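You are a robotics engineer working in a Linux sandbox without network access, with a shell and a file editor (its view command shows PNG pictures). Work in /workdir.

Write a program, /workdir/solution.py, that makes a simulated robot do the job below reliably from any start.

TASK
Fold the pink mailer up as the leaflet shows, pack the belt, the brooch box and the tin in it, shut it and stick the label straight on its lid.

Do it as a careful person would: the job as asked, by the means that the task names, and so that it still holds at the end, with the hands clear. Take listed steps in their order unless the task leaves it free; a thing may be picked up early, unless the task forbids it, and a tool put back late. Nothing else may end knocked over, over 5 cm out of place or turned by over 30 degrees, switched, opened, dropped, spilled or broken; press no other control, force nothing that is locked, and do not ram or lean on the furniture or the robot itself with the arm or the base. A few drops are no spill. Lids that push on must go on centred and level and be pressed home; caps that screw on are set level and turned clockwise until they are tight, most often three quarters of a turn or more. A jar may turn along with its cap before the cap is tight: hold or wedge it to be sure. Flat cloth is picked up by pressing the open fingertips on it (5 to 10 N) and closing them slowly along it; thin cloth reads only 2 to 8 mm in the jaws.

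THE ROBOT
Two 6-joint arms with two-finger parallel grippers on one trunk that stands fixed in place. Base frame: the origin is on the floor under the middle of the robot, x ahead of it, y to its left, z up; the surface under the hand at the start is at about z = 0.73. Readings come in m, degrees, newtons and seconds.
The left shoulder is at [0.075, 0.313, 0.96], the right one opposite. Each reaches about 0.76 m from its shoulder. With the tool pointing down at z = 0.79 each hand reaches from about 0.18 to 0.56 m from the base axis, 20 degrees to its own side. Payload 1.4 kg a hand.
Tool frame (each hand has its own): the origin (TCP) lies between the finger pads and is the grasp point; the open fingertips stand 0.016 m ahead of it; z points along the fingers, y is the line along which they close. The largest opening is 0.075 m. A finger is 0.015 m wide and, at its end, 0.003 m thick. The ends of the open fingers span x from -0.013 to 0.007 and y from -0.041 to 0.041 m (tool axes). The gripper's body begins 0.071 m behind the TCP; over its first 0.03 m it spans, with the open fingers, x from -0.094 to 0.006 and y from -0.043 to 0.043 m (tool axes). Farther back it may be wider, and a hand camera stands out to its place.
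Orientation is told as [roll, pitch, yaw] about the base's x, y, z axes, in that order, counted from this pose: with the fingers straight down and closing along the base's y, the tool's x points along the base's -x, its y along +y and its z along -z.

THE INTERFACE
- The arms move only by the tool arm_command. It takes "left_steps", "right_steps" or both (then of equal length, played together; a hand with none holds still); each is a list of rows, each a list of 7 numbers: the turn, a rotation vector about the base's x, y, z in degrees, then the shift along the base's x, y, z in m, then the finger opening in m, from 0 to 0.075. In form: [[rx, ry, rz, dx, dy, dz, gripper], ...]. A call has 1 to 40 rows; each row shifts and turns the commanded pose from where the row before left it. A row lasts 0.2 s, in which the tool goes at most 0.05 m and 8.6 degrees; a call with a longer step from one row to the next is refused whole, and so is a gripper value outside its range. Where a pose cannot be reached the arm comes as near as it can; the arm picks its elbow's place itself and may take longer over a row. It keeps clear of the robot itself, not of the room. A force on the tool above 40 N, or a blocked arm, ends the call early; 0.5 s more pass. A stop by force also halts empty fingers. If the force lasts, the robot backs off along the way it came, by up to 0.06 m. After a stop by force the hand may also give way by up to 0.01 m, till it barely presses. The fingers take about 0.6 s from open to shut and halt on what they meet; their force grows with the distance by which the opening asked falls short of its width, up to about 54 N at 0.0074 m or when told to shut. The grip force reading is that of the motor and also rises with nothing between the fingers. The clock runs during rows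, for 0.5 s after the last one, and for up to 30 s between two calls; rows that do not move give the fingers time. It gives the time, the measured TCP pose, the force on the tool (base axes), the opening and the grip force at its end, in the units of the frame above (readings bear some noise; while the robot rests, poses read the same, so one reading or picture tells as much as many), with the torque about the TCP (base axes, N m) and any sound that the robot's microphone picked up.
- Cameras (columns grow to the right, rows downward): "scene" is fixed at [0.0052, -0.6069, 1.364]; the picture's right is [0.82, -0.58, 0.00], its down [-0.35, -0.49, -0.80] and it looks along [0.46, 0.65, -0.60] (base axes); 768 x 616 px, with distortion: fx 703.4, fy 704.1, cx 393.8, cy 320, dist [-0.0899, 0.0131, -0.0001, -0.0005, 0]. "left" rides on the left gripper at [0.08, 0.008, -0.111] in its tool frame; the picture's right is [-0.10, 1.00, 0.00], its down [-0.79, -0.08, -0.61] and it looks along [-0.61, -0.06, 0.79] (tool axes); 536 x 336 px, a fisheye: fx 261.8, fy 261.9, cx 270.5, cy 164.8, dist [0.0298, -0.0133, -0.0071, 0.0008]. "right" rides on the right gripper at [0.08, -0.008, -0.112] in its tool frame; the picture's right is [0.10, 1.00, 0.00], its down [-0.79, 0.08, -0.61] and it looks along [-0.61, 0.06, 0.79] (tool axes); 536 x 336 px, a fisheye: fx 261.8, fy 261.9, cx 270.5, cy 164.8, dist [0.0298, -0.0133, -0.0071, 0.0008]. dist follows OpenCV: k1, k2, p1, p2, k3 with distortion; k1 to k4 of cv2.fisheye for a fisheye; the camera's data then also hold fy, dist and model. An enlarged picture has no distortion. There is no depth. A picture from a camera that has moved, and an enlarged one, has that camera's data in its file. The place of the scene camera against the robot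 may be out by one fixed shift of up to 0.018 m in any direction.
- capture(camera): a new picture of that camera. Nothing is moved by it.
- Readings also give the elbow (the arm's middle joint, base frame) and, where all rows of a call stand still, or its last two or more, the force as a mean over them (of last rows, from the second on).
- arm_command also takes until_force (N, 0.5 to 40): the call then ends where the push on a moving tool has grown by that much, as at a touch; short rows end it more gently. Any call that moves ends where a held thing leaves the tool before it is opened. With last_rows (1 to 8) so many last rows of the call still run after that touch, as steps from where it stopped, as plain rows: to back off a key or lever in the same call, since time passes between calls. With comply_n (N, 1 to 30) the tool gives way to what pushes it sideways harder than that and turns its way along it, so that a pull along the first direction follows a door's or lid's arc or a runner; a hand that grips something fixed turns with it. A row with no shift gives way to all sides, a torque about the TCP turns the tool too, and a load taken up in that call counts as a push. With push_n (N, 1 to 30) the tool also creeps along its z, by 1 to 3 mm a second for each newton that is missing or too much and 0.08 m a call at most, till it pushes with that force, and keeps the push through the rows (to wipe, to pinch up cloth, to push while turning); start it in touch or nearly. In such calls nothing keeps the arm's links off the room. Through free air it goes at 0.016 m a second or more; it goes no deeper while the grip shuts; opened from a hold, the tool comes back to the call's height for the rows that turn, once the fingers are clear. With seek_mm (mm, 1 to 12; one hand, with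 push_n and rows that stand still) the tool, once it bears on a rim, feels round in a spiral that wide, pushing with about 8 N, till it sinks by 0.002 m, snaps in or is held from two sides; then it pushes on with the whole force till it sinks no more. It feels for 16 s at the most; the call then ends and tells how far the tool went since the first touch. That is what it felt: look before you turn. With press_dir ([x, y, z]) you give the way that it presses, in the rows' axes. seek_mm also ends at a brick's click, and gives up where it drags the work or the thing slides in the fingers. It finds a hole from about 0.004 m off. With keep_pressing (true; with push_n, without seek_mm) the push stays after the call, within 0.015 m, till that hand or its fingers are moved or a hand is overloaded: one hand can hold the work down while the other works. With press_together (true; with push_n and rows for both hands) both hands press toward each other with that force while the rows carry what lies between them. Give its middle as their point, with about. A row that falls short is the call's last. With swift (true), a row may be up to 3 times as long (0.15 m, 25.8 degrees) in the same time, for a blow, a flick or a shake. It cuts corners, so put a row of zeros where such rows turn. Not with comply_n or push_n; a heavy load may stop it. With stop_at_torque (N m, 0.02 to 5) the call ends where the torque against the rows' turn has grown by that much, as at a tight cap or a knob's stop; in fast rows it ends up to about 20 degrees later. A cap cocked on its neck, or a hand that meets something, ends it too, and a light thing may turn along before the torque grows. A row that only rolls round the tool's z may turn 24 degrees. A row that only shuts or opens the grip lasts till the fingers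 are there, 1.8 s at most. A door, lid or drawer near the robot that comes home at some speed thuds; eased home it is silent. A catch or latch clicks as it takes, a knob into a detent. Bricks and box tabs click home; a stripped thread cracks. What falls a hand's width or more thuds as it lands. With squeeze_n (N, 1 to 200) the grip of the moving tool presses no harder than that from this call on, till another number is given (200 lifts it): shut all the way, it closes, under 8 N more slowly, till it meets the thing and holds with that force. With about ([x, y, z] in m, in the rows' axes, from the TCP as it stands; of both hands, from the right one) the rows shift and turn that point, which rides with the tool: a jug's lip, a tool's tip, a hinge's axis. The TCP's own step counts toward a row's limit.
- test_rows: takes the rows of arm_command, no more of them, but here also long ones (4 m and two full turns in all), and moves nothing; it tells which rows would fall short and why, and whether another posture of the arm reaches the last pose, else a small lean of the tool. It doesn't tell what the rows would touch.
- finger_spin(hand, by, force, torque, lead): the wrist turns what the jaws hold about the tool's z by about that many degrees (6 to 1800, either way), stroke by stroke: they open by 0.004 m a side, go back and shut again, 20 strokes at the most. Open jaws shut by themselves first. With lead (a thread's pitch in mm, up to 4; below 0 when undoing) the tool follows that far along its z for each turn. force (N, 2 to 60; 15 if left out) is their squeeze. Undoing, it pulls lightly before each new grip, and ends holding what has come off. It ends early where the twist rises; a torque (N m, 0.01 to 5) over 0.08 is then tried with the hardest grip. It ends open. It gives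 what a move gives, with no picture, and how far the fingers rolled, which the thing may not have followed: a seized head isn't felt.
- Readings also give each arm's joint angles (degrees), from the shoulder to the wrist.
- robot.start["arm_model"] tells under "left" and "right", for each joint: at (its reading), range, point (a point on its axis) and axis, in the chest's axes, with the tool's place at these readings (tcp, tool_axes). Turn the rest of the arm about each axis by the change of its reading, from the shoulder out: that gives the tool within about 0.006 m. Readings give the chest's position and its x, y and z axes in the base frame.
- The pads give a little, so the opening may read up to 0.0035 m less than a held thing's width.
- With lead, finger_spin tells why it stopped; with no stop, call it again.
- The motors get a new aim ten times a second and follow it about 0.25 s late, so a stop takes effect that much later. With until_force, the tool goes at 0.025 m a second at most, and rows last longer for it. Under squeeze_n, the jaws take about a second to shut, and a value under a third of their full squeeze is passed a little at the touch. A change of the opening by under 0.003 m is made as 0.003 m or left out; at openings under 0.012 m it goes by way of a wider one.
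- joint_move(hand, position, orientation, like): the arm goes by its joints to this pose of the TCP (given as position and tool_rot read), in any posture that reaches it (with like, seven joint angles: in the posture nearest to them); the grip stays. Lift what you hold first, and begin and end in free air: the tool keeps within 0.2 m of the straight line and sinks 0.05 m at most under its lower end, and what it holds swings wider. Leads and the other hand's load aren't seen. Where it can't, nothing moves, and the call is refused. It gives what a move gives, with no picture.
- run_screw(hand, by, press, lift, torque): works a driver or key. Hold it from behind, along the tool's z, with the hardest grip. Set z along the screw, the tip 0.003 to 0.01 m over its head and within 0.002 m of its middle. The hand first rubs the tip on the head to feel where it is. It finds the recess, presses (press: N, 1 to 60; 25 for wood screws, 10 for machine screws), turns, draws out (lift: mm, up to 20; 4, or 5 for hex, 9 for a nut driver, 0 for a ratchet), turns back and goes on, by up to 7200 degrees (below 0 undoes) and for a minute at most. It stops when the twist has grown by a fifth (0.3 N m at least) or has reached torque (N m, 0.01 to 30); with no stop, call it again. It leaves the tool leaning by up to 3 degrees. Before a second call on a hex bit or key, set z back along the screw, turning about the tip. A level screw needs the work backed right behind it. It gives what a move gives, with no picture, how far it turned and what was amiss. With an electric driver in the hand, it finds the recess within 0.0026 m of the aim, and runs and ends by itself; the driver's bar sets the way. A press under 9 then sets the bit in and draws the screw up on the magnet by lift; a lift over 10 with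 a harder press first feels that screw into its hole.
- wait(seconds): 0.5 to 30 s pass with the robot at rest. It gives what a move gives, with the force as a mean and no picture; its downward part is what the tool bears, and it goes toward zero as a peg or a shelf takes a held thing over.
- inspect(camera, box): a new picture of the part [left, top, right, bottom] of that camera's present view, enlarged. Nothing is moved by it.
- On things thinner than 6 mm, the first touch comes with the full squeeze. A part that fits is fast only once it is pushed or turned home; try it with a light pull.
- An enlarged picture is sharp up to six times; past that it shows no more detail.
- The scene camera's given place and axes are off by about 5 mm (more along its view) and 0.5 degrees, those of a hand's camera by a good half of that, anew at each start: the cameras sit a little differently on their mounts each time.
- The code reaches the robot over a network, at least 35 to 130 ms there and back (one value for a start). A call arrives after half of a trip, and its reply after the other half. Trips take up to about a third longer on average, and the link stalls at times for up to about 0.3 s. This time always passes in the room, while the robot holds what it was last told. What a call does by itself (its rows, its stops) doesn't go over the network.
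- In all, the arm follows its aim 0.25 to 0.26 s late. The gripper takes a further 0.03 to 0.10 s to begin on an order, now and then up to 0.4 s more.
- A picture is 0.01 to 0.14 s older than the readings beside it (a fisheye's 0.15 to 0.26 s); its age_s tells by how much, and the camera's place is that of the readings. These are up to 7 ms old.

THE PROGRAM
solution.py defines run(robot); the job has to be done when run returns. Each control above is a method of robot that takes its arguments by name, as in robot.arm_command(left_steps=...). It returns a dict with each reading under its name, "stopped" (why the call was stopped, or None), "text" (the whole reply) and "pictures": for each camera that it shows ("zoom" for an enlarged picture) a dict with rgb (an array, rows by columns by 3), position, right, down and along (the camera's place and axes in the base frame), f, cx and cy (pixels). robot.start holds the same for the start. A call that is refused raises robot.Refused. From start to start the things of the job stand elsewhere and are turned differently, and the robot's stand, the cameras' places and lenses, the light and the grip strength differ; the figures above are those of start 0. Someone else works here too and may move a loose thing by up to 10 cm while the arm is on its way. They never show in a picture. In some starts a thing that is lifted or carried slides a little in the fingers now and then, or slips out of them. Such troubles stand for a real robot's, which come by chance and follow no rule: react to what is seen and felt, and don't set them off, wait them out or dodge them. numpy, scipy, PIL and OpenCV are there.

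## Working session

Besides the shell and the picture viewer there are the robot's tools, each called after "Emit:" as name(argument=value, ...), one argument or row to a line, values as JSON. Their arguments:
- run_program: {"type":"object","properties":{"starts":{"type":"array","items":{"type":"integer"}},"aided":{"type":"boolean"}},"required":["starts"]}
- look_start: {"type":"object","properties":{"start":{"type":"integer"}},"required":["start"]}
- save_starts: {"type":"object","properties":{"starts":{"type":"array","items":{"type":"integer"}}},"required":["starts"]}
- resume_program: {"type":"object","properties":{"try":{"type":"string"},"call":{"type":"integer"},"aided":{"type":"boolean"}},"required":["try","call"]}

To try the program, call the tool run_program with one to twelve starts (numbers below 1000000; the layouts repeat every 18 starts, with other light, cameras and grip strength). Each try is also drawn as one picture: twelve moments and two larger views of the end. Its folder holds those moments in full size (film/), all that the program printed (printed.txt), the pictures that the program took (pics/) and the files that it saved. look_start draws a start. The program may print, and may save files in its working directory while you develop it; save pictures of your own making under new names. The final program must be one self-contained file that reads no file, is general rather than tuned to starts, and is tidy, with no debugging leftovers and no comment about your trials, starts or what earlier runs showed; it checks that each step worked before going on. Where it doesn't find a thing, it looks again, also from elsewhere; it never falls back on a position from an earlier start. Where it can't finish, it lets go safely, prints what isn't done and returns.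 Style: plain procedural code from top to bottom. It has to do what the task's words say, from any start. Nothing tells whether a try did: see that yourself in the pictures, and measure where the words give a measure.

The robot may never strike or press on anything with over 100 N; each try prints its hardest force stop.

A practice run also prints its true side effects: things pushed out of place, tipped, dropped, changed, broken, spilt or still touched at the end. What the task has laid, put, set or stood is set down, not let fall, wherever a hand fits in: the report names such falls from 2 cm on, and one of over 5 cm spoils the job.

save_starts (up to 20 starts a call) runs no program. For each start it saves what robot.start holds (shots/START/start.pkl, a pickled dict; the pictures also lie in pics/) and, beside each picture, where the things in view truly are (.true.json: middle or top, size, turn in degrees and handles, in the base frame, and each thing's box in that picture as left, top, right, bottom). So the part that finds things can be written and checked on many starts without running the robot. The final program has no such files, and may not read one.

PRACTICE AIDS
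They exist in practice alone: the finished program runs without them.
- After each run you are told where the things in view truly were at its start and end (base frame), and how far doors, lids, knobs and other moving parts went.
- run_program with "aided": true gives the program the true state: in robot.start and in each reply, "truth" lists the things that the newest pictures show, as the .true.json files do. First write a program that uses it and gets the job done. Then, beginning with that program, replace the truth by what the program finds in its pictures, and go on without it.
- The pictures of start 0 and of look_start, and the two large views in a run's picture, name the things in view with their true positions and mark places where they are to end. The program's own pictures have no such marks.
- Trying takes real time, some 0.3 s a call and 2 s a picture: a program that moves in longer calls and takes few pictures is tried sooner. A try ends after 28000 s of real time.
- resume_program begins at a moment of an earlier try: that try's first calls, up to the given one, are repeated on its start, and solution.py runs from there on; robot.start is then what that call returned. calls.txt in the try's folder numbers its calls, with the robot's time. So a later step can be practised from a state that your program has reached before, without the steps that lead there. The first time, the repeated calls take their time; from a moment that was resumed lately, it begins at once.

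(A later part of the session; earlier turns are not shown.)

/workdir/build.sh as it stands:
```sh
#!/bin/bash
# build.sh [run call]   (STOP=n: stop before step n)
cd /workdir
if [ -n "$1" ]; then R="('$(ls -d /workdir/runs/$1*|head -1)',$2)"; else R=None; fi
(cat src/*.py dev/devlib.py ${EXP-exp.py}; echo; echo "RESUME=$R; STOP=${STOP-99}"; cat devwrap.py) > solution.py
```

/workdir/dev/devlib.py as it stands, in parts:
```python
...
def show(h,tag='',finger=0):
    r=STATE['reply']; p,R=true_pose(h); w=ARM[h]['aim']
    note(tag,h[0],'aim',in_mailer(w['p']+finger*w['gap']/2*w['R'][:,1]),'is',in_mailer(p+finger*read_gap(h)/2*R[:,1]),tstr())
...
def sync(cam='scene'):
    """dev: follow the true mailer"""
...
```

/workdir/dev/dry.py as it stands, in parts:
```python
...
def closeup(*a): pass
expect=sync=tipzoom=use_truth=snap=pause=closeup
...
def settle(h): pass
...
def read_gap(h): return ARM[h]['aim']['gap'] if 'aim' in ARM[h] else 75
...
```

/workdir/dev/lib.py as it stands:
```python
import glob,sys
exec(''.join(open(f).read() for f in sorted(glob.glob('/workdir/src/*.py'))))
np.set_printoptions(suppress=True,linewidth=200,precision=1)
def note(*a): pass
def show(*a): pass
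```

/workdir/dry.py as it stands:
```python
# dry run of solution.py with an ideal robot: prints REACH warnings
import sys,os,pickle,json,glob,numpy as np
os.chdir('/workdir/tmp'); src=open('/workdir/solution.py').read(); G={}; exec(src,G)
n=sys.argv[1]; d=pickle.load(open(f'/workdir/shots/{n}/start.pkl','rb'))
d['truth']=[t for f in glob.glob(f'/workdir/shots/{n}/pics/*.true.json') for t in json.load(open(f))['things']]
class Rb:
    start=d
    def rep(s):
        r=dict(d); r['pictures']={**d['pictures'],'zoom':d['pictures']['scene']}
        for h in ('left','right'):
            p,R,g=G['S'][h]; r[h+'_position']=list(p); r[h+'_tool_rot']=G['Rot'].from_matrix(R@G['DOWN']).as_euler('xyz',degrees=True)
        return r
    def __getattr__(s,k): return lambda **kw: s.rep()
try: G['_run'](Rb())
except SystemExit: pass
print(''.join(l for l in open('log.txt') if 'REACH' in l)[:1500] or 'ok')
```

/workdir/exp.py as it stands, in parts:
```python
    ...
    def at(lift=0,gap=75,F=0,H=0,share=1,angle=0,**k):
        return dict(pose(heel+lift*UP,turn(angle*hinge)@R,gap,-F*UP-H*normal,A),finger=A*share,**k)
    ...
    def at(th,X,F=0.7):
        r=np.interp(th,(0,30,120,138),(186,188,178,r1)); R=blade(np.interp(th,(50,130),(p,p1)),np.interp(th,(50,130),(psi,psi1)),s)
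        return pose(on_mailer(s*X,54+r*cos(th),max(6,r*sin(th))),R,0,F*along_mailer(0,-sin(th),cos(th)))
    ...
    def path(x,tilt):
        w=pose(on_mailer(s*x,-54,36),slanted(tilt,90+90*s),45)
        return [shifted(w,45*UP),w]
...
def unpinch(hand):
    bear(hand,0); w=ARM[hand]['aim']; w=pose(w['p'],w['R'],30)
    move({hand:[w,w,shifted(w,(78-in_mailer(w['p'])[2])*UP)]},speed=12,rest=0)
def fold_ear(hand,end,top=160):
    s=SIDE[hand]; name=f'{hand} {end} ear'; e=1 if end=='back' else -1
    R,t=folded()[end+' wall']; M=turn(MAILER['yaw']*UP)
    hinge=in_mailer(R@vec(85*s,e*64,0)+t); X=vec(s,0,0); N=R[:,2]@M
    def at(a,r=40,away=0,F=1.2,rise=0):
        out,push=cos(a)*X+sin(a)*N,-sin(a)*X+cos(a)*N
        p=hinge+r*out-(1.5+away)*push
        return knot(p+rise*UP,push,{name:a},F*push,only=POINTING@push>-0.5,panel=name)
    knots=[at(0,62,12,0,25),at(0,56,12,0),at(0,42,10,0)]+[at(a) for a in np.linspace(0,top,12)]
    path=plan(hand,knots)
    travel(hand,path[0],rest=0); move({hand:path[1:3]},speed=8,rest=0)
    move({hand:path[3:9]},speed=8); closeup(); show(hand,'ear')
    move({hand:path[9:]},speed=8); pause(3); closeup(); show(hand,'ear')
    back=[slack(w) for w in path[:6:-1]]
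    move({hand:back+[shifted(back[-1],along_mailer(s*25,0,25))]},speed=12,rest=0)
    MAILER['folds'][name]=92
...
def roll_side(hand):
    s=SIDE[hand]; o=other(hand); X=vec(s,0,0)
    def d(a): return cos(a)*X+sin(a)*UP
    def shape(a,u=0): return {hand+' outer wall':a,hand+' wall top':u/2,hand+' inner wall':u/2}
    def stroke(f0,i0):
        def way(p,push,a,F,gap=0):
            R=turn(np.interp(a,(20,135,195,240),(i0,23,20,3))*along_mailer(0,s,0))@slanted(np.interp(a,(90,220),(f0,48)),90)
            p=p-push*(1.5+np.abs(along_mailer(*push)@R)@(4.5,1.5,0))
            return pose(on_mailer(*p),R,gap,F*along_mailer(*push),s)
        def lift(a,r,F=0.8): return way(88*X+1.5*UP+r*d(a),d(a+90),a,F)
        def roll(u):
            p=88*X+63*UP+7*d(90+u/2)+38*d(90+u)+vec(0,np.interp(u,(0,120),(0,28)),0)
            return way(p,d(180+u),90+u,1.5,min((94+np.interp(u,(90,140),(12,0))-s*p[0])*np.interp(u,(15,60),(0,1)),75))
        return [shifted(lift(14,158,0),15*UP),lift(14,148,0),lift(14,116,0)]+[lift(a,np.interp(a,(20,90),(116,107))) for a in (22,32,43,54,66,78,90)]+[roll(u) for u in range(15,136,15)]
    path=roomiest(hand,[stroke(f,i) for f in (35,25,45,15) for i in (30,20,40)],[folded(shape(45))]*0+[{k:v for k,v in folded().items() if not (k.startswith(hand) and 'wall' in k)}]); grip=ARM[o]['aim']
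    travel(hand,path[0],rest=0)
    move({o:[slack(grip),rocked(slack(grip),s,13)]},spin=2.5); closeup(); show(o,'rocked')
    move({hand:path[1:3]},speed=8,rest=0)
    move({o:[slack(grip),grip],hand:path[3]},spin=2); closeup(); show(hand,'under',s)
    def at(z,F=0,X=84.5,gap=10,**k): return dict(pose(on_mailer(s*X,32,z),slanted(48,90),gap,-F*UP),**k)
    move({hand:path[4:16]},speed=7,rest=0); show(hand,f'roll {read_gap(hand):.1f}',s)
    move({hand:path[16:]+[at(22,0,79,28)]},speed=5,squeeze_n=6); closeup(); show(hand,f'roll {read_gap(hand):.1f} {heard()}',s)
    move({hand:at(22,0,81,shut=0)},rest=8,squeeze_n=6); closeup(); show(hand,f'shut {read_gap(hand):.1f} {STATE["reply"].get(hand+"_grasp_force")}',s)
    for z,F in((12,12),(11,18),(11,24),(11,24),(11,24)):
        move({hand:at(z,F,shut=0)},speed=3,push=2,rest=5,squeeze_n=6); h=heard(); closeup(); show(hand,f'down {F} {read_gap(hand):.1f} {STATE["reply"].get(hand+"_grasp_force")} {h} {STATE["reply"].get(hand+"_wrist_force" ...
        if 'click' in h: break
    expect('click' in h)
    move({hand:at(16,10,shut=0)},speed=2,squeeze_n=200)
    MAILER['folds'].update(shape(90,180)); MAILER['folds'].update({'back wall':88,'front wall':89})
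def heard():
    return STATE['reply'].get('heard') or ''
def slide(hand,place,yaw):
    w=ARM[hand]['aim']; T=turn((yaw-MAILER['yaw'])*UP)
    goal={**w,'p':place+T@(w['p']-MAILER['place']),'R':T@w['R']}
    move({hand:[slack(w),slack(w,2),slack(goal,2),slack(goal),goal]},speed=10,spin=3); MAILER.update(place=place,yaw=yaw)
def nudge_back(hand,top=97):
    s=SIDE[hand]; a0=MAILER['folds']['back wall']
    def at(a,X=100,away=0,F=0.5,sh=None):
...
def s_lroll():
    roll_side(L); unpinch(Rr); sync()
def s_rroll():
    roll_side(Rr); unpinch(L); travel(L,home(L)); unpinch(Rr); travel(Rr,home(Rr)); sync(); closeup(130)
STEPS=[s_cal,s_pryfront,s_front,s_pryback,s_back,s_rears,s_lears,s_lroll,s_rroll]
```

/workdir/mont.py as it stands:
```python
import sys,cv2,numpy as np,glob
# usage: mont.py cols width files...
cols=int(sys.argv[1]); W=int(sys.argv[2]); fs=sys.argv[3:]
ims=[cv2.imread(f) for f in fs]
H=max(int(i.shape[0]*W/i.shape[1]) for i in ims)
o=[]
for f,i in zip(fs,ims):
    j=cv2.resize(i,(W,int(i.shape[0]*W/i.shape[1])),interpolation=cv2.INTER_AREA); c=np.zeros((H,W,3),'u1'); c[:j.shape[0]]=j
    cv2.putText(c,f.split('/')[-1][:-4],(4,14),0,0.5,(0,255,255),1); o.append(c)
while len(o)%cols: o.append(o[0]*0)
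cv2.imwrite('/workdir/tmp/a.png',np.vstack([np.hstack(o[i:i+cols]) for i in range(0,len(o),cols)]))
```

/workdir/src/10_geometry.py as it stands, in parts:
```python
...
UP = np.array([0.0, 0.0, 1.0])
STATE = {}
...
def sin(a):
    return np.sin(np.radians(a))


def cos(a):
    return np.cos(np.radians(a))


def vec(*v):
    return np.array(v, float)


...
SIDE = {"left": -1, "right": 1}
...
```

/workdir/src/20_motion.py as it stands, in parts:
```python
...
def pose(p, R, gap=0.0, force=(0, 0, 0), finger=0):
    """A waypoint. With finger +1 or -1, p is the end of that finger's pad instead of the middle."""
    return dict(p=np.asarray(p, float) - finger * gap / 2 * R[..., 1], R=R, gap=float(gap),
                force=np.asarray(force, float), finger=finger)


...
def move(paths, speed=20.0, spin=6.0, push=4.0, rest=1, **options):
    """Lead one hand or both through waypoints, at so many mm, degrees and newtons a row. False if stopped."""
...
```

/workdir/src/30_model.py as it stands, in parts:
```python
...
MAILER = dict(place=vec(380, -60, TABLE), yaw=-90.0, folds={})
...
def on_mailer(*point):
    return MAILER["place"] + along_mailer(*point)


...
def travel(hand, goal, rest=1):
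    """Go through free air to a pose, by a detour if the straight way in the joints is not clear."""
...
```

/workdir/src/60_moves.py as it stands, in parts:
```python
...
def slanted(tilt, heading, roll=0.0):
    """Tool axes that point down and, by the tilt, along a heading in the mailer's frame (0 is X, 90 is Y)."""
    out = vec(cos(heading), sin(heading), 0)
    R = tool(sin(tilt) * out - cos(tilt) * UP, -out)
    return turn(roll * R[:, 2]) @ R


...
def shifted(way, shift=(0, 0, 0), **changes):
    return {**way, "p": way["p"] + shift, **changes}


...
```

```bash
cd /workdir; python3 - <<'E'
s=open('exp.py').read()
a=s.index("    def at(z,F=0,X=84.5,gap=10,**k)"); b=s.index("def heard():")
s=s[:a]+'''    move({hand:path[4:16]},speed=7,rest=0); show(hand,f'roll {read_gap(hand):.1f}',s)
    move({hand:path[16:]+[astride(s,22,0,79,28)]},speed=5,squeeze_n=6); closeup(); show(hand,f'roll {read_gap(hand):.1f} {heard()}',s)
def astride(s,z,F=0,X=84.5,gap=10,**k): return dict(pose(on_mailer(s*X,32,z),slanted(48,90),gap,-F*UP),**k)
def click_side(hand):
    s=SIDE[hand]
    def tell(tag):
        h=heard(); r=STATE['reply']; closeup(); show(hand,f'{tag} {read_gap(hand):.1f} {r.get(hand+"_grasp_force")} {h} {r.get(hand+"_wrist_force")}',s); return 'click' in h
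    move({hand:astride(s,15,4,82,20)},speed=3,push=2,rest=2,squeeze_n=8); tell('on')
    move({hand:astride(s,11,16,82,20)},speed=3,push=3,rest=2); tell('press')
    move({hand:astride(s,11,22,82,20)},speed=3,push=3,rest=2); ok=tell('press')
    for i in range(2):
        if ok: break
        move({hand:astride(s,11,22,84.5,shut=0)},speed=1,rest=8); ok=tell('shut')
    expect(ok)
    move({hand:astride(s,16,10,shut=0)},speed=2,squeeze_n=200)
    MAILER['folds'].update({hand+' outer wall':90,hand+' wall top':90,hand+' inner wall':90,'back wall':88,'front wall':89})
'''+s[b:]
s=s.replace('''    roll_side(L); unpinch(Rr); sync()
def s_rroll():
    roll_side(Rr); unpinch(L);''','''    roll_side(L)
def s_lclick():
    click_side(L); unpinch(Rr); sync()
def s_rroll():
    roll_side(Rr)
def s_rclick():
    click_side(Rr); unpinch(L);''').replace('s_lroll,s_rroll]','s_lroll,s_lclick,s_rroll,s_rclick]')
open('exp.py','w').write(s)
E
./build.sh 045 421; python3 dev/dry.py 045 421 2>&1 | tail -8 | cut -c1-200; cat dev/dry.py res.sh
```

```text
-- s_lroll
  room left 41.127391874557766
    worst p[-232.   -0.   34.] tilt25 head38 cam-85 gap0 ik42 room14 +hands14 cardshort-36@[ 4.  2. -3.]
-- s_lclick
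-- s_rroll
  room right 0.0
    worst p[242.   0.  50.] tilt45 head126 cam-109 gap0 ik19 room25 +hands25 cardshort-50@[ 4. -2. -3.]
-- s_rclick
# dry run of exp.py's STEPS: python3 dev/dry.py RUN CALL [last]  (from a saved state)  or  x y yaw first ; V=1 lists all knots
import sys
exec(open('/workdir/dev/lib.py').read())
import pickle
def note(*a):
    if a and a[0] in('room','plan','hold','no plan at'): print(' ',*[round(x) if isinstance(x,float) and x<1e9 else x for x in a])
def closeup(*a): pass
expect=sync=tipzoom=use_truth=snap=pause=closeup
tstr=lambda:''
T0={}; TRUTH={}
exec(open('/workdir/exp.py').read())
exec(open('/workdir/dev/explain.py').read())
class Rb:
    start=pickle.load(open('/workdir/shots/16/start.pkl','rb'))
def send(rows,**o):
    STATE['reply'].setdefault('text','')
    w={h:ARM[h]['aim'] for h in HANDS}
    v=min(room_gaps(h,w[h],[w[other(h)]]).min() for h in rows)
    if v<3: print('  !!',list(rows),[in_mailer(w[h]['p']) for h in rows],round(v))
    return True
def settle(h): pass
def true_pose(h): return (ARM[h]['aim']['p'],ARM[h]['aim']['R']) if 'aim' in ARM[h] else read_pose(h)
def read_gap(h): return ARM[h]['aim']['gap'] if 'aim' in ARM[h] else 75
def relook(*a): pass
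last=99
if sys.argv[1][0]=='0' or int(sys.argv[1])<200:
    S=pickle.load(open(glob.glob(f'/workdir/runs/{sys.argv[1]}*')[0]+f'/state_{sys.argv[2]}.pkl','rb')); first=S['i']
    for k,v in S['g'].items(): globals()[k].clear(); globals()[k].update(v)
    ROOM.pop('robot',0)
    if len(sys.argv)>3: last=int(sys.argv[3])
else:
    start_arms(Rb()); first=int(sys.argv[4]) if len(sys.argv)>4 else 1
    MAILER.update(place=vec(float(sys.argv[1]),float(sys.argv[2]),730),yaw=float(sys.argv[3]))
    for h in HANDS: rows_to(h,home(h))
import time
for s in STEPS[first:last]:
    t=time.time(); print('--',s.__name__)
    try: s()
    except Failed as e: print('FAILED',e); break
    if time.time()-t>8: print('  (%.0f s)'%(time.time()-t))
#!/bin/bash
# res.sh cols width : show log + montage of last run
d=$(ls -d /workdir/runs/* | tail -1); grep -v -E "settle|room |plan " $d/log.txt | cut -c1-190
f=$(ls $d/pics/*.png | grep -v 000_ | tail -${3:-99}); [ -n "$f" ] && python3 /workdir/mont.py ${1:-3} ${2:-400} $f
true
```

Emit:
resume_program(
  try="045_start13",
  call=421,
  aided=true,
)

```text
start 13: the program ran to its end; ended at 591 s after 30 calls; force stops 0; side effects: order box front is still touched; order box left side is still touched; order box left inner is still touched; order box left roll is still touched; picture: runs/049_start13/film.png
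truly, at the start (base frame, m): pink mailer middle [0.347, -0.066, 0.731], turned -88.0 degrees; belt middle [0.309, 0.276, 0.744], turned -87.0 degrees; pink mailer inside top [0.351, -0.066, 0.733], turned -88.0 degrees; brooch box middle [0.389, 0.281, 0.744], turned -83.0 degrees; tin middle [0.469, 0.285, 0.744], turned -87.0 degrees; label middle [0.414, -0.302, 0.805], turned -121.0 degrees; pink mailer front wall middle [0.263, -0.068, 0.731], turned to 0.0 degrees (shut 90.0, open 0.0); pink mailer back wall middle [0.432, -0.064, 0.731], turned to -0.0 degrees (shut 90.0, open 0.0); pink mailer right outer wall middle [0.35, -0.185, 0.731], turned to -0.0 degrees (shut 90.0, open 0.0); pink mailer right front ear middle [0.267, -0.177, 0.731], turned to -0.0 degrees (shut 90.0, open 0.0); pink mailer left outer wall middle [0.344, 0.053, 0.731], turned to -0.0 degrees (shut 90.0, open 0.0); pink mailer left front ear middle [0.261, 0.041, 0.731], turned to -0.0 degrees (shut 90.0, open 0.0); pink mailer right wall top middle [0.351, -0.219, 0.731], turned to 0.0 degrees (shut 90.0, open 0.0); pink mailer right back ear middle [0.433, -0.172, 0.731], turned to 0.0 degrees (shut 90.0, open 0.0); pink mailer left back ear middle [0.427, 0.045, 0.731], turned to 0.0 degrees (shut 90.0, open 0.0); pink mailer left wall top middle [0.343, 0.087, 0.731], turned to 0.0 degrees (shut 90.0, open 0.0)
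truly, at the end (base frame, m): pink mailer middle [0.35, -0.021, 0.731], turned -91.0 degrees; belt middle [0.309, 0.276, 0.744], turned -87.0 degrees; pink mailer inside top [0.354, -0.021, 0.733], turned -91.0 degrees; brooch box middle [0.389, 0.281, 0.744], turned -83.0 degrees; tin middle [0.469, 0.285, 0.744], turned -87.0 degrees; label middle [0.414, -0.302, 0.805], turned -121.0 degrees; pink mailer left back ear middle [0.385, 0.064, 0.764], turned to 89.4 degrees (shut 90.0, open 0.0); pink mailer left inner wall middle [0.351, 0.057, 0.765], turned to 95.9 degrees (shut 90.0, open 0.0); pink mailer left outer wall middle [0.351, 0.068, 0.762], turned to 89.2 degrees (shut 90.0, open 0.0); pink mailer left wall top middle [0.351, 0.065, 0.793], turned to 75.3 degrees (shut 90.0, open 0.0); pink mailer right front ear middle [0.319, -0.104, 0.761], turned to 94.1 degrees (shut 90.0, open 0.0); pink mailer front wall middle [0.296, -0.021, 0.762], turned to 89.8 degrees (shut 90.0, open 0.0); pink mailer left front ear middle [0.321, 0.064, 0.761], turned to 89.4 degrees (shut 90.0, open 0.0); pink mailer back wall middle [0.408, -0.022, 0.762], turned to 81.9 degrees (shut 90.0, open 0.0); pink mailer left lid wing middle [0.42, 0.078, 0.844], turned to 1.2 degrees (shut 90.0, open 0.0); pink mailer right back ear middle [0.384, -0.105, 0.764], turned to 92.3 degrees (shut 90.0, open 0.0)
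truly, parts that move: pink mailer front wall turns from 90 (shut) to 0 (open) degrees: 0 at the start, 0 to 90 on the way, 89.8 at the end; pink mailer back wall turns from 90 (shut) to 0 (open) degrees: -0 at the start, -0 to 81.9 on the way, 81.9 at the end; pink mailer right outer wall turns from 90 (shut) to 0 (open) degrees: -0 at the start, -0 to 10.9 on the way, 0.8 at the end; pink mailer right front ear turns from 90 (shut) to 0 (open) degrees: -0 at the start, -0 to 94.2 on the way, 94.1 at the end; pink mailer left outer wall turns from 90 (shut) to 0 (open) degrees: -0 at the start, -0.3 to 90.5 on the way, 89.2 at the end; pink mailer left front ear turns from 90 (shut) to 0 (open) degrees: -0 at the start, -0 to 95.7 on the way, 89.4 at the end; pink mailer right wall top turns from 90 (shut) to 0 (open) degrees: 0 at the start, -0.4 to 1.3 on the way, 1.2 at the end; pink mailer right back ear turns from 90 (shut) to 0 (open) degrees: 0 at the start, 0 to 92.4 on the way, 92.3 at the end
FAILED AssertionError()
```

```bash
cd /workdir; ./res.sh 3 400 6
```

```text
421 ===== 7 s_lroll
426 rocked r aim [ 46.4 -59.4  46.5] is [ 46.8 -56.8  49. ] M[348 -22 752] -89 t12 bw=80 fw=89 lfe=96 rbe=92 rfe=94 row=11 rwt=1
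431 under l aim [-196.6    0.    41.7] is [-197.1    0.5   42.1] M[350 -21 732] -90 t0 bw=79 fw=90 liw=9 low=18 lwt=10 rbe=92 rfe=94 row=1 rwt=1
433 roll 61.9 l aim [-45.1  21.   72.6] is [-39.8  13.8  71. ] M[350 -21 731] -90 t0 fw=90 lbe=96 lfe=96 liw=14 llw=1 low=90 lwt=71 rbe=92 rfe=94 row=1
436 roll 25.8  l aim [-65.  32.  22.] is [-60.7  38.4  30.8] M[350 -21 731] -90 t0 bw=80 fw=90 lbe=91 lfe=95 liw=86 llw=1 low=90 lwt=70 rbe=92 rfe=94
436 ===== 8 s_lclick
439 on 19.8 1.4  [0.5, -0.4, 5.8] l aim [-72.  32.  15.] is [-67.1  36.7  18.7] M[350 -21 731] -90 t0 bw=80 fw=90 lbe=90 lfe=91 liw=101 llw=1 low=89 lwt=67 rbe=92 rfe=94
442 press 19.8 1.9  [-3.8, 0.7, 26.3] l aim [-72.  32.  11.] is [-66.4  37.6  18.7] M[350 -21 731] -90 t0 bw=81 fw=90 lbe=89 lfe=90 liw=97 llw=1 low=89 lwt=71 rbe=92 rfe=94
445 press 19.8 1.5  [-1.5, 0.2, 31.9] l aim [-72.  32.  11.] is [-67.6  36.   16.2] M[350 -21 731] -90 t0 bw=81 fw=90 lbe=89 lfe=89 liw=94 llw=1 low=89 lwt=74 rbe=92 rfe=94
448 shut 16.3 5.4  [-1.1, 0.9, 31.1] l aim [-79.5  32.   11. ] is [-70.9  36.6  16. ] M[350 -21 731] -91 t0 bw=82 fw=90 lbe=89 lfe=89 liw=96 llw=1 low=89 lwt=75 rbe=92 rfe=94
451 shut 16.3 6.4  [-1.7, 0.5, 32.2] l aim [-79.5  32.   11. ] is [-70.8  36.7  16. ] M[350 -21 731] -91 t0 bw=82 fw=90 lbe=89 lfe=89 liw=96 llw=1 low=89 lwt=75 rbe=92 rfe=94
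451 EXC     ~~~~~~~~~~^^^
  File "solution.py", line 1201, in click_side
    expect(ok)
    ~~~~~~^^^^
  File "solution.py", line 1066, in expect
    def expect(c): assert c
                          ^
AssertionError
```

View /workdir/tmp/a.png

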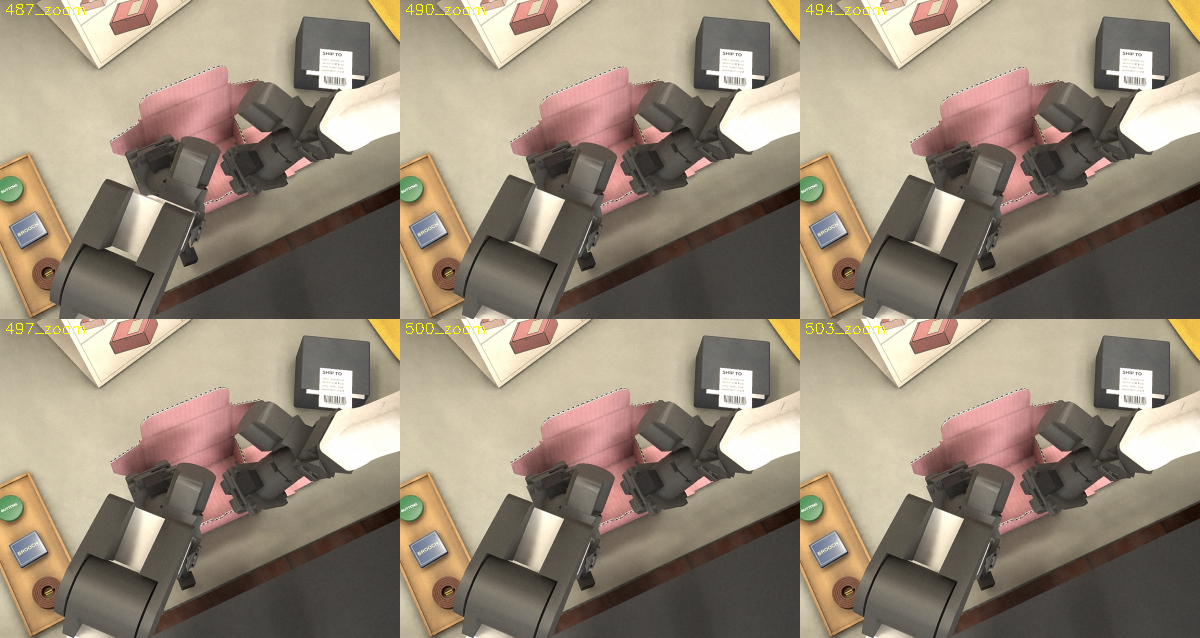

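```bash
cd /workdir; for r in 040 041 042 046 047; do echo $r; grep -E "liw" runs/$r*/log.txt | sed -E 's/aim \[[^]]*\] //; s/M\[[^]]*\] -?[0-9]+ t[0-9]+//; s/ (rfe|row|rbe|llw|rwt)=-?[0-9]+//g' | cut -c1-130 | head -12; done
```

```text
040
414 under l is [-197.     0.4   36.2]  bw=62 fw=90 lbe=91 lfe=95 liw=8 low=18 lwt=9
417 roll 0.0 [] l is [-154.3    0.9   90.7]  fw=90 lbe=91 lfe=95 liw=8 low=49 lwt=10
420 roll 0.0 [] l is [-86.8   0.6 109.6]  fw=90 lbe=91 lfe=95 liw=6 low=87 lwt=7
423 roll 28.9 [] l is [-56.    1.  100.6]  fw=90 lbe=92 lfe=96 liw=13 low=91 lwt=30
426 roll 58.5 [] l is [-40.1   1.1  72.2]  bw=62 fw=90 lbe=93 lfe=95 liw=16 low=88 lwt=67
429 roll 47.9 [] l is [-45.2   0.7  56. ]  bw=63 fw=90 lbe=99 lfe=95 liw=39 low=91 lwt=64
432 roll 29.3 [] l is [-62.1   2.8  41.9]  bw=63 fw=90 lbe=92 lfe=95 liw=89 low=90 lwt=50
435 roll 16.7 [] l is [-72.    1.7  38.8]  bw=63 fw=90 lbe=90 lfe=93 liw=114 low=90 lwt=45
438 squeezed 17.9 [] l is [-71.2   1.6  38.9]  bw=63 fw=90 lbe=90 lfe=93 liw=112 low=90 lwt=45
441 opened l is [-76.1   3.   41.8]  bw=63 fw=90 lbe=88 lfe=93 liw=98 low=88 lwt=41
444 sync  fw=89 lbe=87 lfe=93 liw=64 low=51 lwt=35
447 sync  bw=64 fw=89 lfe=93 liw=64 low=51
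041
424 under l is [-198.9   -1.2   32.2]  bw=79 fw=89 lfe=95 liw=7 low=16 lwt=8
427 roll 0.0 [] l is [-154.6    0.4   90.2]  bw=79 fw=89 lbe=91 lfe=95 liw=8 low=49 lwt=8
430 roll 0.0 [] l is [-88.8   1.1 109.3]  bw=79 fw=89 lbe=91 lfe=95 liw=6 low=87 lwt=7
433 roll 28.9 [] l is [-56.8   0.1 100.8]  fw=89 lbe=91 lfe=95 liw=14 low=91 lwt=31 l=1
436 roll 58.1 [] l is [-38.7   1.2  74.8]  bw=79 fw=90 lbe=93 lfe=95 liw=14 low=90 lwt=67
439 roll 47.9 [] l is [-43.6   2.2  52.9]  bw=79 fw=90 lbe=97 lfe=95 liw=38 low=90 lwt=74
442 roll 28.9 [] l is [-61.3   5.9  37.5]  bw=80 fw=90 lbe=94 lfe=95 liw=78 low=90 lwt=69
445 roll 12.5 [] l is [-77.7   7.5  31.6]  bw=80 fw=90 lbe=90 lfe=90 liw=113 low=90 lwt=65
448 squeezed 8.7 [] l is [-79.4   5.9  30.6]  bw=81 fw=90 lbe=90 lfe=90 liw=116 low=90 lwt=64
451 opened l is [-79.9   4.1  29.1]  bw=81 fw=90 lbe=89 lfe=90 liw=99 low=89 lwt=58
454 sync  fw=89 lbe=88 lfe=90 liw=64 low=52 lwt=38
042
424 under l is [-198.8   -1.5   32.1]  bw=79 fw=89 lfe=95 liw=7 low=16 lwt=8
427 roll 59.3 [] l is [-39.5   0.9  74.2]  bw=79 fw=89 lbe=92 lfe=95 liw=16 low=89 lwt=67
430 roll 30.4 [] l is [-58.6   4.9  36.7]  bw=80 fw=90 lbe=94 lfe=95 liw=76 low=90 lwt=70
433 pre 22.0 [] l is [-68.8   5.9  33.2]  bw=80 fw=90 lbe=91 lfe=94 liw=90 low=90 lwt=68
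436 squeezed 9.9 [] l is [-79.2   5.2  32.5]  bw=81 fw=90 lbe=90 lfe=90 liw=112 low=90 lwt=67
439 down 9.1 [] l is [-78.8   3.   18.9]  bw=82 fw=90 lbe=90 lfe=90 liw=115 low=90 lwt=65
442 down 9.1 [] l is [-79.5  -1.2   6.5]  bw=82 fw=90 lbe=90 lfe=90 liw=112 low=90 lwt=68
445 down 9.1 [] l is [-79.4  -0.6   6.5]  bw=82 fw=90 lbe=90 lfe=90 liw=112 low=90 lwt=68
448 down 9.1 [] l is [-80.8  -1.4   5.3]  bw=82 fw=90 lbe=90 lfe=90 liw=112 low=90 lwt=68
453 opened l is [-85.8  -0.1  14.6]  bw=82 fw=88 lbe=89 lfe=90 liw=105 low=89 lwt=59
456 sync  fw=88 lbe=88 lfe=90 liw=66 low=52 lwt=38
046
431 under l is [-197.1    0.5   42.1]  bw=79 fw=90 liw=9 low=18 lwt=10
433 roll 61.9 l is [-39.8  13.8  71. ]  fw=90 lbe=96 lfe=96 liw=14 low=90 lwt=71
436 roll 16.0  l is [-70.9  37.1  31.8]  bw=80 fw=90 lbe=89 lfe=89 liw=100 low=89 lwt=69
439 down 0 9.9  [-0.7, 1.0, 4.0] l is [-77.2  37.9  31. ]  bw=81 fw=90 lbe=90 lfe=90 liw=110 low=90 lwt=68
442 down 14 8.7  [-1.6, 1.7, 25.3] l is [-75.7  37.   19.4]  bw=81 fw=90 lbe=90 lfe=90 liw=115 low=90 lwt=65
445 down 22 8.7  [-1.3, 1.0, 33.7] l is [-78.6  35.4  15.8]  bw=82 fw=90 lbe=90 lfe=90 liw=115 low=90 lwt=65
448 down 27 8.7  [-1.7, 1.8, 32.9] l is [-78.5  35.5  15.8]  bw=82 fw=90 lbe=90 lfe=90 liw=115 low=90 lwt=65
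451 down 31 8.7  [-1.4, 1.3, 33.4] l is [-78.5  35.5  15.8]  bw=82 fw=90 lbe=90 lfe=90 liw=114 low=90 lwt=66
454 down 31 8.7  [-1.5, 1.8, 33.5] l is [-78.4  35.6  15.8]  bw=82 fw=90 lbe=90 lfe=90 liw=114 low=90 lwt=66
047
431 under l is [-197.1    0.5   42.1]  bw=79 fw=90 liw=9 low=18 lwt=10
433 roll 61.9 l is [-39.8  13.9  70.9]  bw=79 fw=90 lbe=96 lfe=96 liw=14 low=90 lwt=71
436 roll 13.7  l is [-74.4  38.8  38.3]  bw=80 fw=90 lbe=90 lfe=91 liw=104 low=90 lwt=67
439 down 0 8.4 56.6  [-0.4, -0.2, 0.1] l is [-77.9  39.7  37.1]  bw=81 fw=90 lbe=90 lfe=90 liw=112 low=90 lwt=68
442 down 12 8.4 56.3  [-10.8, 4.3, 31.5] l is [-76.9  42.4  34.4]  bw=82 fw=89 lbe=90 lfe=90 liw=113 low=90 lwt=67
445 down 18 8.4 56.6  [-0.8, 0.6, 0.9] l is [-78.2  44.5  38.6]  bw=82 fw=89 lbe=90 lfe=90 liw=113 low=90 lwt=67
448 down 24 8.4 56.6  [-0.7, 0.8, 0.6] l is [-77.9  47.1  39.6]  bw=82 fw=89 lbe=90 lfe=90 liw=113 low=90 lwt=67
451 down 24 8.4 56.7  [0.5, 0.9, -0.1] l is [-77.1  49.7  39.2]  bw=82 fw=88 lbe=90 lfe=90 liw=114 low=90 lwt=66
454 down 24 8.4 55.8  [0.0, 0.7, 0.8] l is [-76.7  51.4  39.2]  bw=82 fw=88 lbe=90 lfe=90 liw=114 low=90 lwt=66
```

```bash
cd /workdir; for r in 036 037 045; do echo $r; grep -E "bw=|fw=" runs/$r*/log.txt | sed -E 's/aim \[[^]]*\] //; s/is \[[^]]*\] //; s/ (row|llw|rwt|low|lwt)=-?[0-9]+//g' | cut -c1-110 | tail -22; done
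```

```text
036
157 up 66.9 r M[346 -66 731] -89 t0 fw=29
160 sync M[346 -66 732] -89 t0 fw=9
170 press l M[346 -66 731] -89 t0 fw=9
183 touch r M[347 -66 731] -88 t0 fw=8
186 sweep r M[348 -66 732] -88 t0 fw=20
189 sweep r M[348 -66 735] -88 t4 bw=4 fw=27
192 sweep r M[349 -67 731] -88 t0 fw=77
195 sweep r M[349 -67 731] -88 t0 fw=140 lfe=-9 rfe=-9
197 dwelt r M[349 -67 731] -88 t0 fw=140 lfe=-11 rfe=-11
206 sync M[349 -67 731] -88 t0 fw=82 rfe=-1
037
224 land l M[349 -67 732] -88 t0 fw=82 lfe=-1
229 up 66.1 l M[351 -67 733] -88 t1 bw=24 fw=82 lbe=4 lfe=-1
232 sync M[351 -67 735] -88 t3 bw=5 fw=82 lbe=1 lfe=-1 l=-2
248 land l M[351 -67 732] -88 t0 bw=1 fw=82 lbe=1 lfe=-1 l=-1
253 up 62.3 l M[351 -67 733] -88 t1 bw=36 fw=82 lbe=4 lfe=-1
256 sync M[352 -67 739] -88 t8 bw=9 fw=82 lbe=1 lfe=-1 l=-1
266 press r M[351 -67 731] -88 t0 bw=9 fw=82 l=-2 rfe=-1
276 under l M[351 -67 731] -88 t0 bw=9 fw=82 l=-1 rfe=-1
279 first l M[350 -67 731] -87 t0 bw=75 fw=82 l=9 rfe=-1 tf=1
282 eased l M[350 -67 731] -87 t0 bw=39 fw=82 l=1 rfe=-1 tf=2
298 sweep l M[349 -68 732] -88 t0 fw=82 lfe=-1 l=7 rfe=-1 tf=1
301 sweep l M[349 -68 732] -88 t0 bw=139 fw=82 lbe=-4 lfe=-1 l=7 rfe=-1
303 dwelt l M[349 -68 732] -88 t0 bw=140 fw=82 lbe=-7 lfe=-1 l=7 rfe=-1
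045
327 pinched 2.7 l M[351 -69 732] -89 t0 bw=78 fw=89 lbe=-1 lfe=-1 l=1 rfe=-1
330 sync M[351 -69 732] -89 t0 bw=78 fw=89 lbe=-1 lfe=-1 l=1 rfe=-1
333 sync M[345 -17 732] -89 t0 bw=77 fw=89 lbe=-1 lfe=-1 l=1 rfe=-1
340 ear r M[345 -17 732] -89 t0 bw=77 fw=89 lfe=-1 rbe=-1 rfe=68
344 ear r M[345 -17 732] -89 t0 bw=77 fw=89 lfe=-1 rbe=-1 rfe=163
353 ear r M[345 -17 732] -89 t0 bw=77 fw=89 lfe=-1 rbe=72 rfe=94
357 ear r M[345 -17 732] -89 t0 bw=72 fw=89 lfe=-1 l=1 rbe=160 rfe=94
360 sync M[345 -17 732] -89 t0 fw=89 lfe=-1 rbe=92 rfe=94
381 pinched 2.7 r M[351 -17 732] -90 t1 bw=71 fw=88 lfe=-1 rbe=92 rfe=94
384 sync M[351 -19 732] -90 t0 bw=71 fw=89 lfe=-1 rbe=92 rfe=94
391 ear l M[351 -19 731] -90 t0 fw=89 lbe=-1 lfe=72 rbe=92 rfe=94
395 ear l M[351 -19 731] -90 t0 bw=71 fw=89 lbe=-1 lfe=165 rbe=92 rfe=94
404 ear l M[351 -19 732] -90 t0 fw=89 lbe=77 lfe=96 rbe=92 rfe=94
408 ear l M[351 -19 731] -90 t0 bw=71 fw=89 lbe=164 lfe=96 rbe=92 rfe=94
411 sync M[351 -19 731] -90 t0 fw=89 lbe=95 lfe=96 rbe=92 rfe=94
418 nudged l M[351 -19 734] -90 t2 bw=92 fw=91 lbe=95 l=2 rbe=92 rfe=94 tf=1
421 left l M[351 -19 731] -90 t0 bw=81 fw=89 lbe=95 lfe=96 l=1 rbe=92 rfe=94
```

```bash
cd /workdir; python3 - <<'E'
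s=open('exp.py').read()
s=s.replace('''def fold_ear(hand''','''def pinch_ear(hand):
    s=SIDE[hand]; a0=MAILER['folds']['back wall']
    def at(a,gap,F=0,**k):
        p=vec(s*84,54,1.5)+28*vec(0,cos(a),sin(a))+21*vec(0,-sin(a),cos(a))
        return dict(pose(on_mailer(*p),slanted(a-46,90),gap,-F*UP),**k)
    w=at(a0,34)
    travel(hand,shifted(w,45*UP-20*w['R'][:,2]),rest=0); move({hand:w},speed=10); settle(hand)
    move({hand:at(a0,3,shut=0)},rest=3,squeeze_n=200); closeup(); show(hand,f'pinched {read_gap(hand):.1f}')
    move({hand:[at(a,3,shut=0) for a in np.linspace(a0,91,4)]+[at(91,3,10,shut=0)]},spin=3,push=3); closeup(); show(hand,f'upright {read_gap(hand):.1f}')
    MAILER['folds']['back wall']=91
def fold_ear(hand''')
s=s.replace('''    roll_side(L)
def s_lclick''','''    unpinch(Rr); pinch_ear(Rr); roll_side(L)
def s_lclick''')
a=s.index("    move({hand:astride(s,15,4,82,20)}"); b=s.index("    expect(ok)")
s=s[:a]+'''    move({hand:astride(s,15,4,82,20)},speed=3,push=2,rest=2,squeeze_n=8); ok=tell('on')
    for F,X,gap in((12,82,20),(12,84.5,0),(18,84.5,0),(24,84.5,0)):
        if ok: break
        move({hand:astride(s,11,F,X,gap or 10,shut=gap)},speed=3,push=3,rest=2 if gap else 7); ok=tell(f'press {F}')
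'''+s[b:]
open('exp.py','w').write(s)
E
./build.sh 045 421; python3 dev/dry.py 045 421 2>&1 | tail -12 | cut -c1-200
```

```text
-- s_lroll
  room left 82.79819405328188
    worst p[-233.    0.   33.] tilt40 head64 cam-77 gap0 ik19 room12 +hands12 cardshort-33@[ 4.  2. -3.]
-- s_lclick
-- s_rroll
  room right 0.0
    worst p[242.   0.  50.] tilt45 head126 cam-109 gap0 ik19 room25 +hands25 cardshort-50@[ 4. -2. -3.]
-- s_rclick
```

Emit:
resume_program(
  try="045_start13",
  call=421,
  aided=true,
)

```text
start 13: the program ran to its end; ended at 613 s after 52 calls; force stops 0; side effects: order box right back ear is still touched; order box left side is still touched; order box left inner is still touched; order box left roll is still touched; picture: runs/050_start13/film.png
truly, at the start (base frame, m): pink mailer middle [0.347, -0.066, 0.731], turned -88.0 degrees; belt middle [0.309, 0.276, 0.744], turned -87.0 degrees; pink mailer inside top [0.351, -0.066, 0.733], turned -88.0 degrees; brooch box middle [0.389, 0.281, 0.744], turned -83.0 degrees; tin middle [0.469, 0.285, 0.744], turned -87.0 degrees; label middle [0.414, -0.302, 0.805], turned -121.0 degrees; pink mailer front wall middle [0.263, -0.068, 0.731], turned to 0.0 degrees (shut 90.0, open 0.0); pink mailer back wall middle [0.432, -0.064, 0.731], turned to -0.0 degrees (shut 90.0, open 0.0); pink mailer right outer wall middle [0.35, -0.185, 0.731], turned to -0.0 degrees (shut 90.0, open 0.0); pink mailer right front ear middle [0.267, -0.177, 0.731], turned to -0.0 degrees (shut 90.0, open 0.0); pink mailer left outer wall middle [0.344, 0.053, 0.731], turned to -0.0 degrees (shut 90.0, open 0.0); pink mailer left front ear middle [0.261, 0.041, 0.731], turned to -0.0 degrees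 (shut 90.0, open 0.0); pink mailer right wall top middle [0.351, -0.219, 0.731], turned to 0.0 degrees (shut 90.0, open 0.0); pink mailer right back ear middle [0.433, -0.172, 0.731], turned to 0.0 degrees (shut 90.0, open 0.0); pink mailer left back ear middle [0.427, 0.045, 0.731], turned to 0.0 degrees (shut 90.0, open 0.0); pink mailer left wall top middle [0.343, 0.087, 0.731], turned to 0.0 degrees (shut 90.0, open 0.0)
truly, at the end (base frame, m): pink mailer middle [0.356, -0.023, 0.731], turned -90.0 degrees; belt middle [0.309, 0.276, 0.744], turned -87.0 degrees; pink mailer inside top [0.36, -0.023, 0.733], turned -90.0 degrees; brooch box middle [0.389, 0.281, 0.744], turned -83.0 degrees; tin middle [0.469, 0.285, 0.744], turned -87.0 degrees; label middle [0.414, -0.302, 0.805], turned -121.0 degrees; pink mailer left back ear middle [0.386, 0.062, 0.761], turned to 89.4 degrees (shut 90.0, open 0.0); pink mailer right back ear middle [0.386, -0.108, 0.761], turned to 91.8 degrees (shut 90.0, open 0.0); pink mailer left inner wall middle [0.356, 0.051, 0.764], turned to 77.5 degrees (shut 90.0, open 0.0); pink mailer left outer wall middle [0.356, 0.065, 0.762], turned to 88.9 degrees (shut 90.0, open 0.0); pink mailer left wall top middle [0.356, 0.062, 0.793], turned to 87.4 degrees (shut 90.0, open 0.0); pink mailer right front ear middle [0.323, -0.107, 0.763], turned to 94.1 degrees (shut 90.0, open 0.0); pink mailer right outer wall middle [0.356, -0.142, 0.732], turned to 0.8 degrees (shut 90.0, open 0.0); pink mailer left front ear middle [0.322, 0.062, 0.763], turned to 89.3 degrees (shut 90.0, open 0.0); pink mailer right lid wing middle [0.409, -0.123, 0.845], turned to 0.0 degrees (shut 90.0, open 0.0); pink mailer right wall top middle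 [0.356, -0.176, 0.732], turned to 0.7 degrees (shut 90.0, open 0.0)
truly, parts that move: pink mailer front wall turns from 90 (shut) to 0 (open) degrees: 0 at the start, 0 to 88.7 on the way, 82.5 at the end; pink mailer back wall turns from 90 (shut) to 0 (open) degrees: -0 at the start, -0 to 91.5 on the way, 91.5 at the end; pink mailer right outer wall turns from 90 (shut) to 0 (open) degrees: -0 at the start, -0 to 11.5 on the way, 0.8 at the end; pink mailer right front ear turns from 90 (shut) to 0 (open) degrees: -0 at the start, -0 to 94.2 on the way, 94.1 at the end; pink mailer left outer wall turns from 90 (shut) to 0 (open) degrees: -0 at the start, -0 to 90.5 on the way, 88.9 at the end; pink mailer left front ear turns from 90 (shut) to 0 (open) degrees: -0 at the start, -0 to 95.6 on the way, 89.3 at the end; pink mailer right wall top turns from 90 (shut) to 0 (open) degrees: 0 at the start, -0.4 to 0.8 on the way, 0.7 at the end; pink mailer right back ear turns from 90 (shut) to 0 (open) degrees: 0 at the start, 0 to 92.4 on the way, 91.8 at the end
FAILED AssertionError()
```

```bash
cd /workdir; ./res.sh 3 400 6 | sed -E 's/ (row|llw|rwt|rbe|rfe)=-?[0-9]+//g'
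```

```text
421 ===== 7 s_lroll
440 pinched 2.3 r aim [84.  37.1 32.2] is [82.2 39.9 34.5] M[352 -18 732] -90 t0 bw=79 fw=82 l=1
443 upright 2.3 r aim [84.  32.5 29.1] is [82.4 36.4 32.5] M[356 -18 732] -92 t0 bw=90 fw=82 l=1
448 rocked r aim [90.7 32.5 29.3] is [91.8 35.  32.2] M[356 -20 752] -93 t13 bw=89
453 under l aim [-197.     0.    40.8] is [-197.7    1.2   40.7] M[359 -21 733] -92 t2 bw=92 liw=9 low=21 lwt=10
455 roll 60.0 l aim [-45.1  21.   72.9] is [-42.7  17.7  71.2] M[355 -24 732] -90 t0 lbe=95 lfe=96 liw=10 low=90 lwt=75
458 roll 28.1  l aim [-65.  32.  22.] is [-57.9  40.9  30.8] M[356 -23 732] -90 t0 lbe=94 lfe=92 liw=65 low=90 lwt=87
458 ===== 8 s_lclick
461 on 20.9 7.7  [-2.4, 2.0, 9.2] l aim [-72.  32.  15.] is [-63.8  39.8  24.6] M[356 -23 731] -90 t0 lbe=92 lfe=90 liw=76 low=89 lwt=88
464 press 12 21.3 9.6  [-4.3, 2.6, 19.7] l aim [-72.  32.  11.] is [-62.4  41.9  23.3] M[356 -23 731] -90 t0 lbe=92 lfe=90 liw=76 low=89 lwt=88
467 press 12 21.3 8.9  [-4.5, 0.5, 18.3] l aim [-79.5  32.   11. ] is [-62.9  42.1  23.2] M[356 -23 731] -90 t0 lbe=92 lfe=90 liw=76 low=89 lwt=88
470 press 18 21.3 10.8  [-2.9, 0.6, 21.1] l aim [-79.5  32.   11. ] is [-64.3  41.6  21.2] M[356 -23 731] -90 t0 lbe=89 lfe=89 liw=77 low=89 lwt=88
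473 press 24 21.3 10.0  [-1.8, 0.4, 24.0] l aim [-79.5  32.   11. ] is [-65.2  41.1  17.9] M[356 -23 731] -90 t0 lbe=89 lfe=89 liw=78 low=89 lwt=87
473 EXC     ~~~~~~~~~~^^^
  File "solution.py", line 1209, in click_side
    expect(ok)
    ~~~~~~^^^^
  File "solution.py", line 1066, in expect
    def expect(c): assert c
                          ^
AssertionError
```

```bash
cd /workdir; python3 - <<'E'
s=open('exp.py').read()
a=s.index("    move({hand:astride(s,15,4,82,20)}"); b=s.index("    expect(ok)")
s=s[:a]+'''    ok=False
    for z,F,sq in((27,0,8),(27,0,14),(27,0,22),(27,0,35),(11,14,7),(11,22,7)):
        if ok: break
        if sq==7: move({hand:astride(s,27,0,82,20)},rest=3)
        move({hand:astride(s,z,F,84.5,10,shut=0)},speed=3,push=3,rest=6,squeeze_n=sq); ok=tell(f'press {F} {sq}')
'''+s[b:]
open('exp.py','w').write(s)
E
./build.sh 050 458
```

```text
(no output)
```

Emit:
resume_program(
  try="050_start13",
  call=458,
  aided=true,
)

```text
start 13: the program ran to its end; ended at 622 s after 22 calls; force stops 0; side effects: order box right back ear is still touched; order box left side is still touched; order box left inner is still touched; order box left roll is still touched; picture: runs/051_start13/film.png
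truly, at the start (base frame, m): pink mailer middle [0.347, -0.066, 0.731], turned -88.0 degrees; belt middle [0.309, 0.276, 0.744], turned -87.0 degrees; pink mailer inside top [0.351, -0.066, 0.733], turned -88.0 degrees; brooch box middle [0.389, 0.281, 0.744], turned -83.0 degrees; tin middle [0.469, 0.285, 0.744], turned -87.0 degrees; label middle [0.414, -0.302, 0.805], turned -121.0 degrees; pink mailer front wall middle [0.263, -0.068, 0.731], turned to 0.0 degrees (shut 90.0, open 0.0); pink mailer back wall middle [0.432, -0.064, 0.731], turned to -0.0 degrees (shut 90.0, open 0.0); pink mailer right outer wall middle [0.35, -0.185, 0.731], turned to -0.0 degrees (shut 90.0, open 0.0); pink mailer right front ear middle [0.267, -0.177, 0.731], turned to -0.0 degrees (shut 90.0, open 0.0); pink mailer left outer wall middle [0.344, 0.053, 0.731], turned to -0.0 degrees (shut 90.0, open 0.0); pink mailer left front ear middle [0.261, 0.041, 0.731], turned to -0.0 degrees (shut 90.0, open 0.0); pink mailer right wall top middle [0.351, -0.219, 0.731], turned to 0.0 degrees (shut 90.0, open 0.0); pink mailer right back ear middle [0.433, -0.172, 0.731], turned to 0.0 degrees (shut 90.0, open 0.0); pink mailer left back ear middle [0.427, 0.045, 0.731], turned to 0.0 degrees (shut 90.0, open 0.0); pink mailer left wall top middle [0.343, 0.087, 0.731], turned to 0.0 degrees (shut 90.0, open 0.0)
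truly, at the end (base frame, m): pink mailer middle [0.356, -0.023, 0.731], turned -89.0 degrees; belt middle [0.309, 0.276, 0.744], turned -87.0 degrees; pink mailer inside top [0.36, -0.023, 0.733], turned -89.0 degrees; brooch box middle [0.389, 0.281, 0.744], turned -83.0 degrees; tin middle [0.469, 0.285, 0.744], turned -87.0 degrees; label middle [0.414, -0.302, 0.805], turned -121.0 degrees; pink mailer left back ear middle [0.385, 0.062, 0.76], turned to 89.5 degrees (shut 90.0, open 0.0); pink mailer right back ear middle [0.386, -0.107, 0.761], turned to 92.3 degrees (shut 90.0, open 0.0); pink mailer left outer wall middle [0.355, 0.065, 0.762], turned to 89.4 degrees (shut 90.0, open 0.0); pink mailer left inner wall middle [0.355, 0.056, 0.765], turned to 102.0 degrees (shut 90.0, open 0.0); pink mailer left wall top middle [0.355, 0.062, 0.794], turned to 71.9 degrees (shut 90.0, open 0.0); pink mailer left front ear middle [0.32, 0.061, 0.763], turned to 89.5 degrees (shut 90.0, open 0.0); pink mailer right front ear middle [0.322, -0.107, 0.763], turned to 94.1 degrees (shut 90.0, open 0.0); pink mailer right outer wall middle [0.357, -0.142, 0.732], turned to 0.8 degrees (shut 90.0, open 0.0); pink mailer right lid wing middle [0.409, -0.122, 0.845], turned to 0.0 degrees (shut 90.0, open 0.0); pink mailer right wall top middle [0.357, -0.176, 0.732], turned to 0.7 degrees (shut 90.0, open 0.0)
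truly, parts that move: pink mailer front wall turns from 90 (shut) to 0 (open) degrees: 0 at the start, 0 to 88.7 on the way, 82.5 at the end; pink mailer back wall turns from 90 (shut) to 0 (open) degrees: -0 at the start, -0 to 91.5 on the way, 91.5 at the end; pink mailer right outer wall turns from 90 (shut) to 0 (open) degrees: -0 at the start, -0 to 11.5 on the way, 0.8 at the end; pink mailer right front ear turns from 90 (shut) to 0 (open) degrees: -0 at the start, -0 to 94.2 on the way, 94.1 at the end; pink mailer left outer wall turns from 90 (shut) to 0 (open) degrees: -0 at the start, -0 to 90.5 on the way, 89.4 at the end; pink mailer left front ear turns from 90 (shut) to 0 (open) degrees: -0 at the start, -0 to 95.6 on the way, 89.5 at the end; pink mailer right wall top turns from 90 (shut) to 0 (open) degrees: 0 at the start, -0.4 to 0.8 on the way, 0.7 at the end; pink mailer right back ear turns from 90 (shut) to 0 (open) degrees: 0 at the start, 0 to 93.4 on the way, 92.3 at the end
FAILED AssertionError()
```

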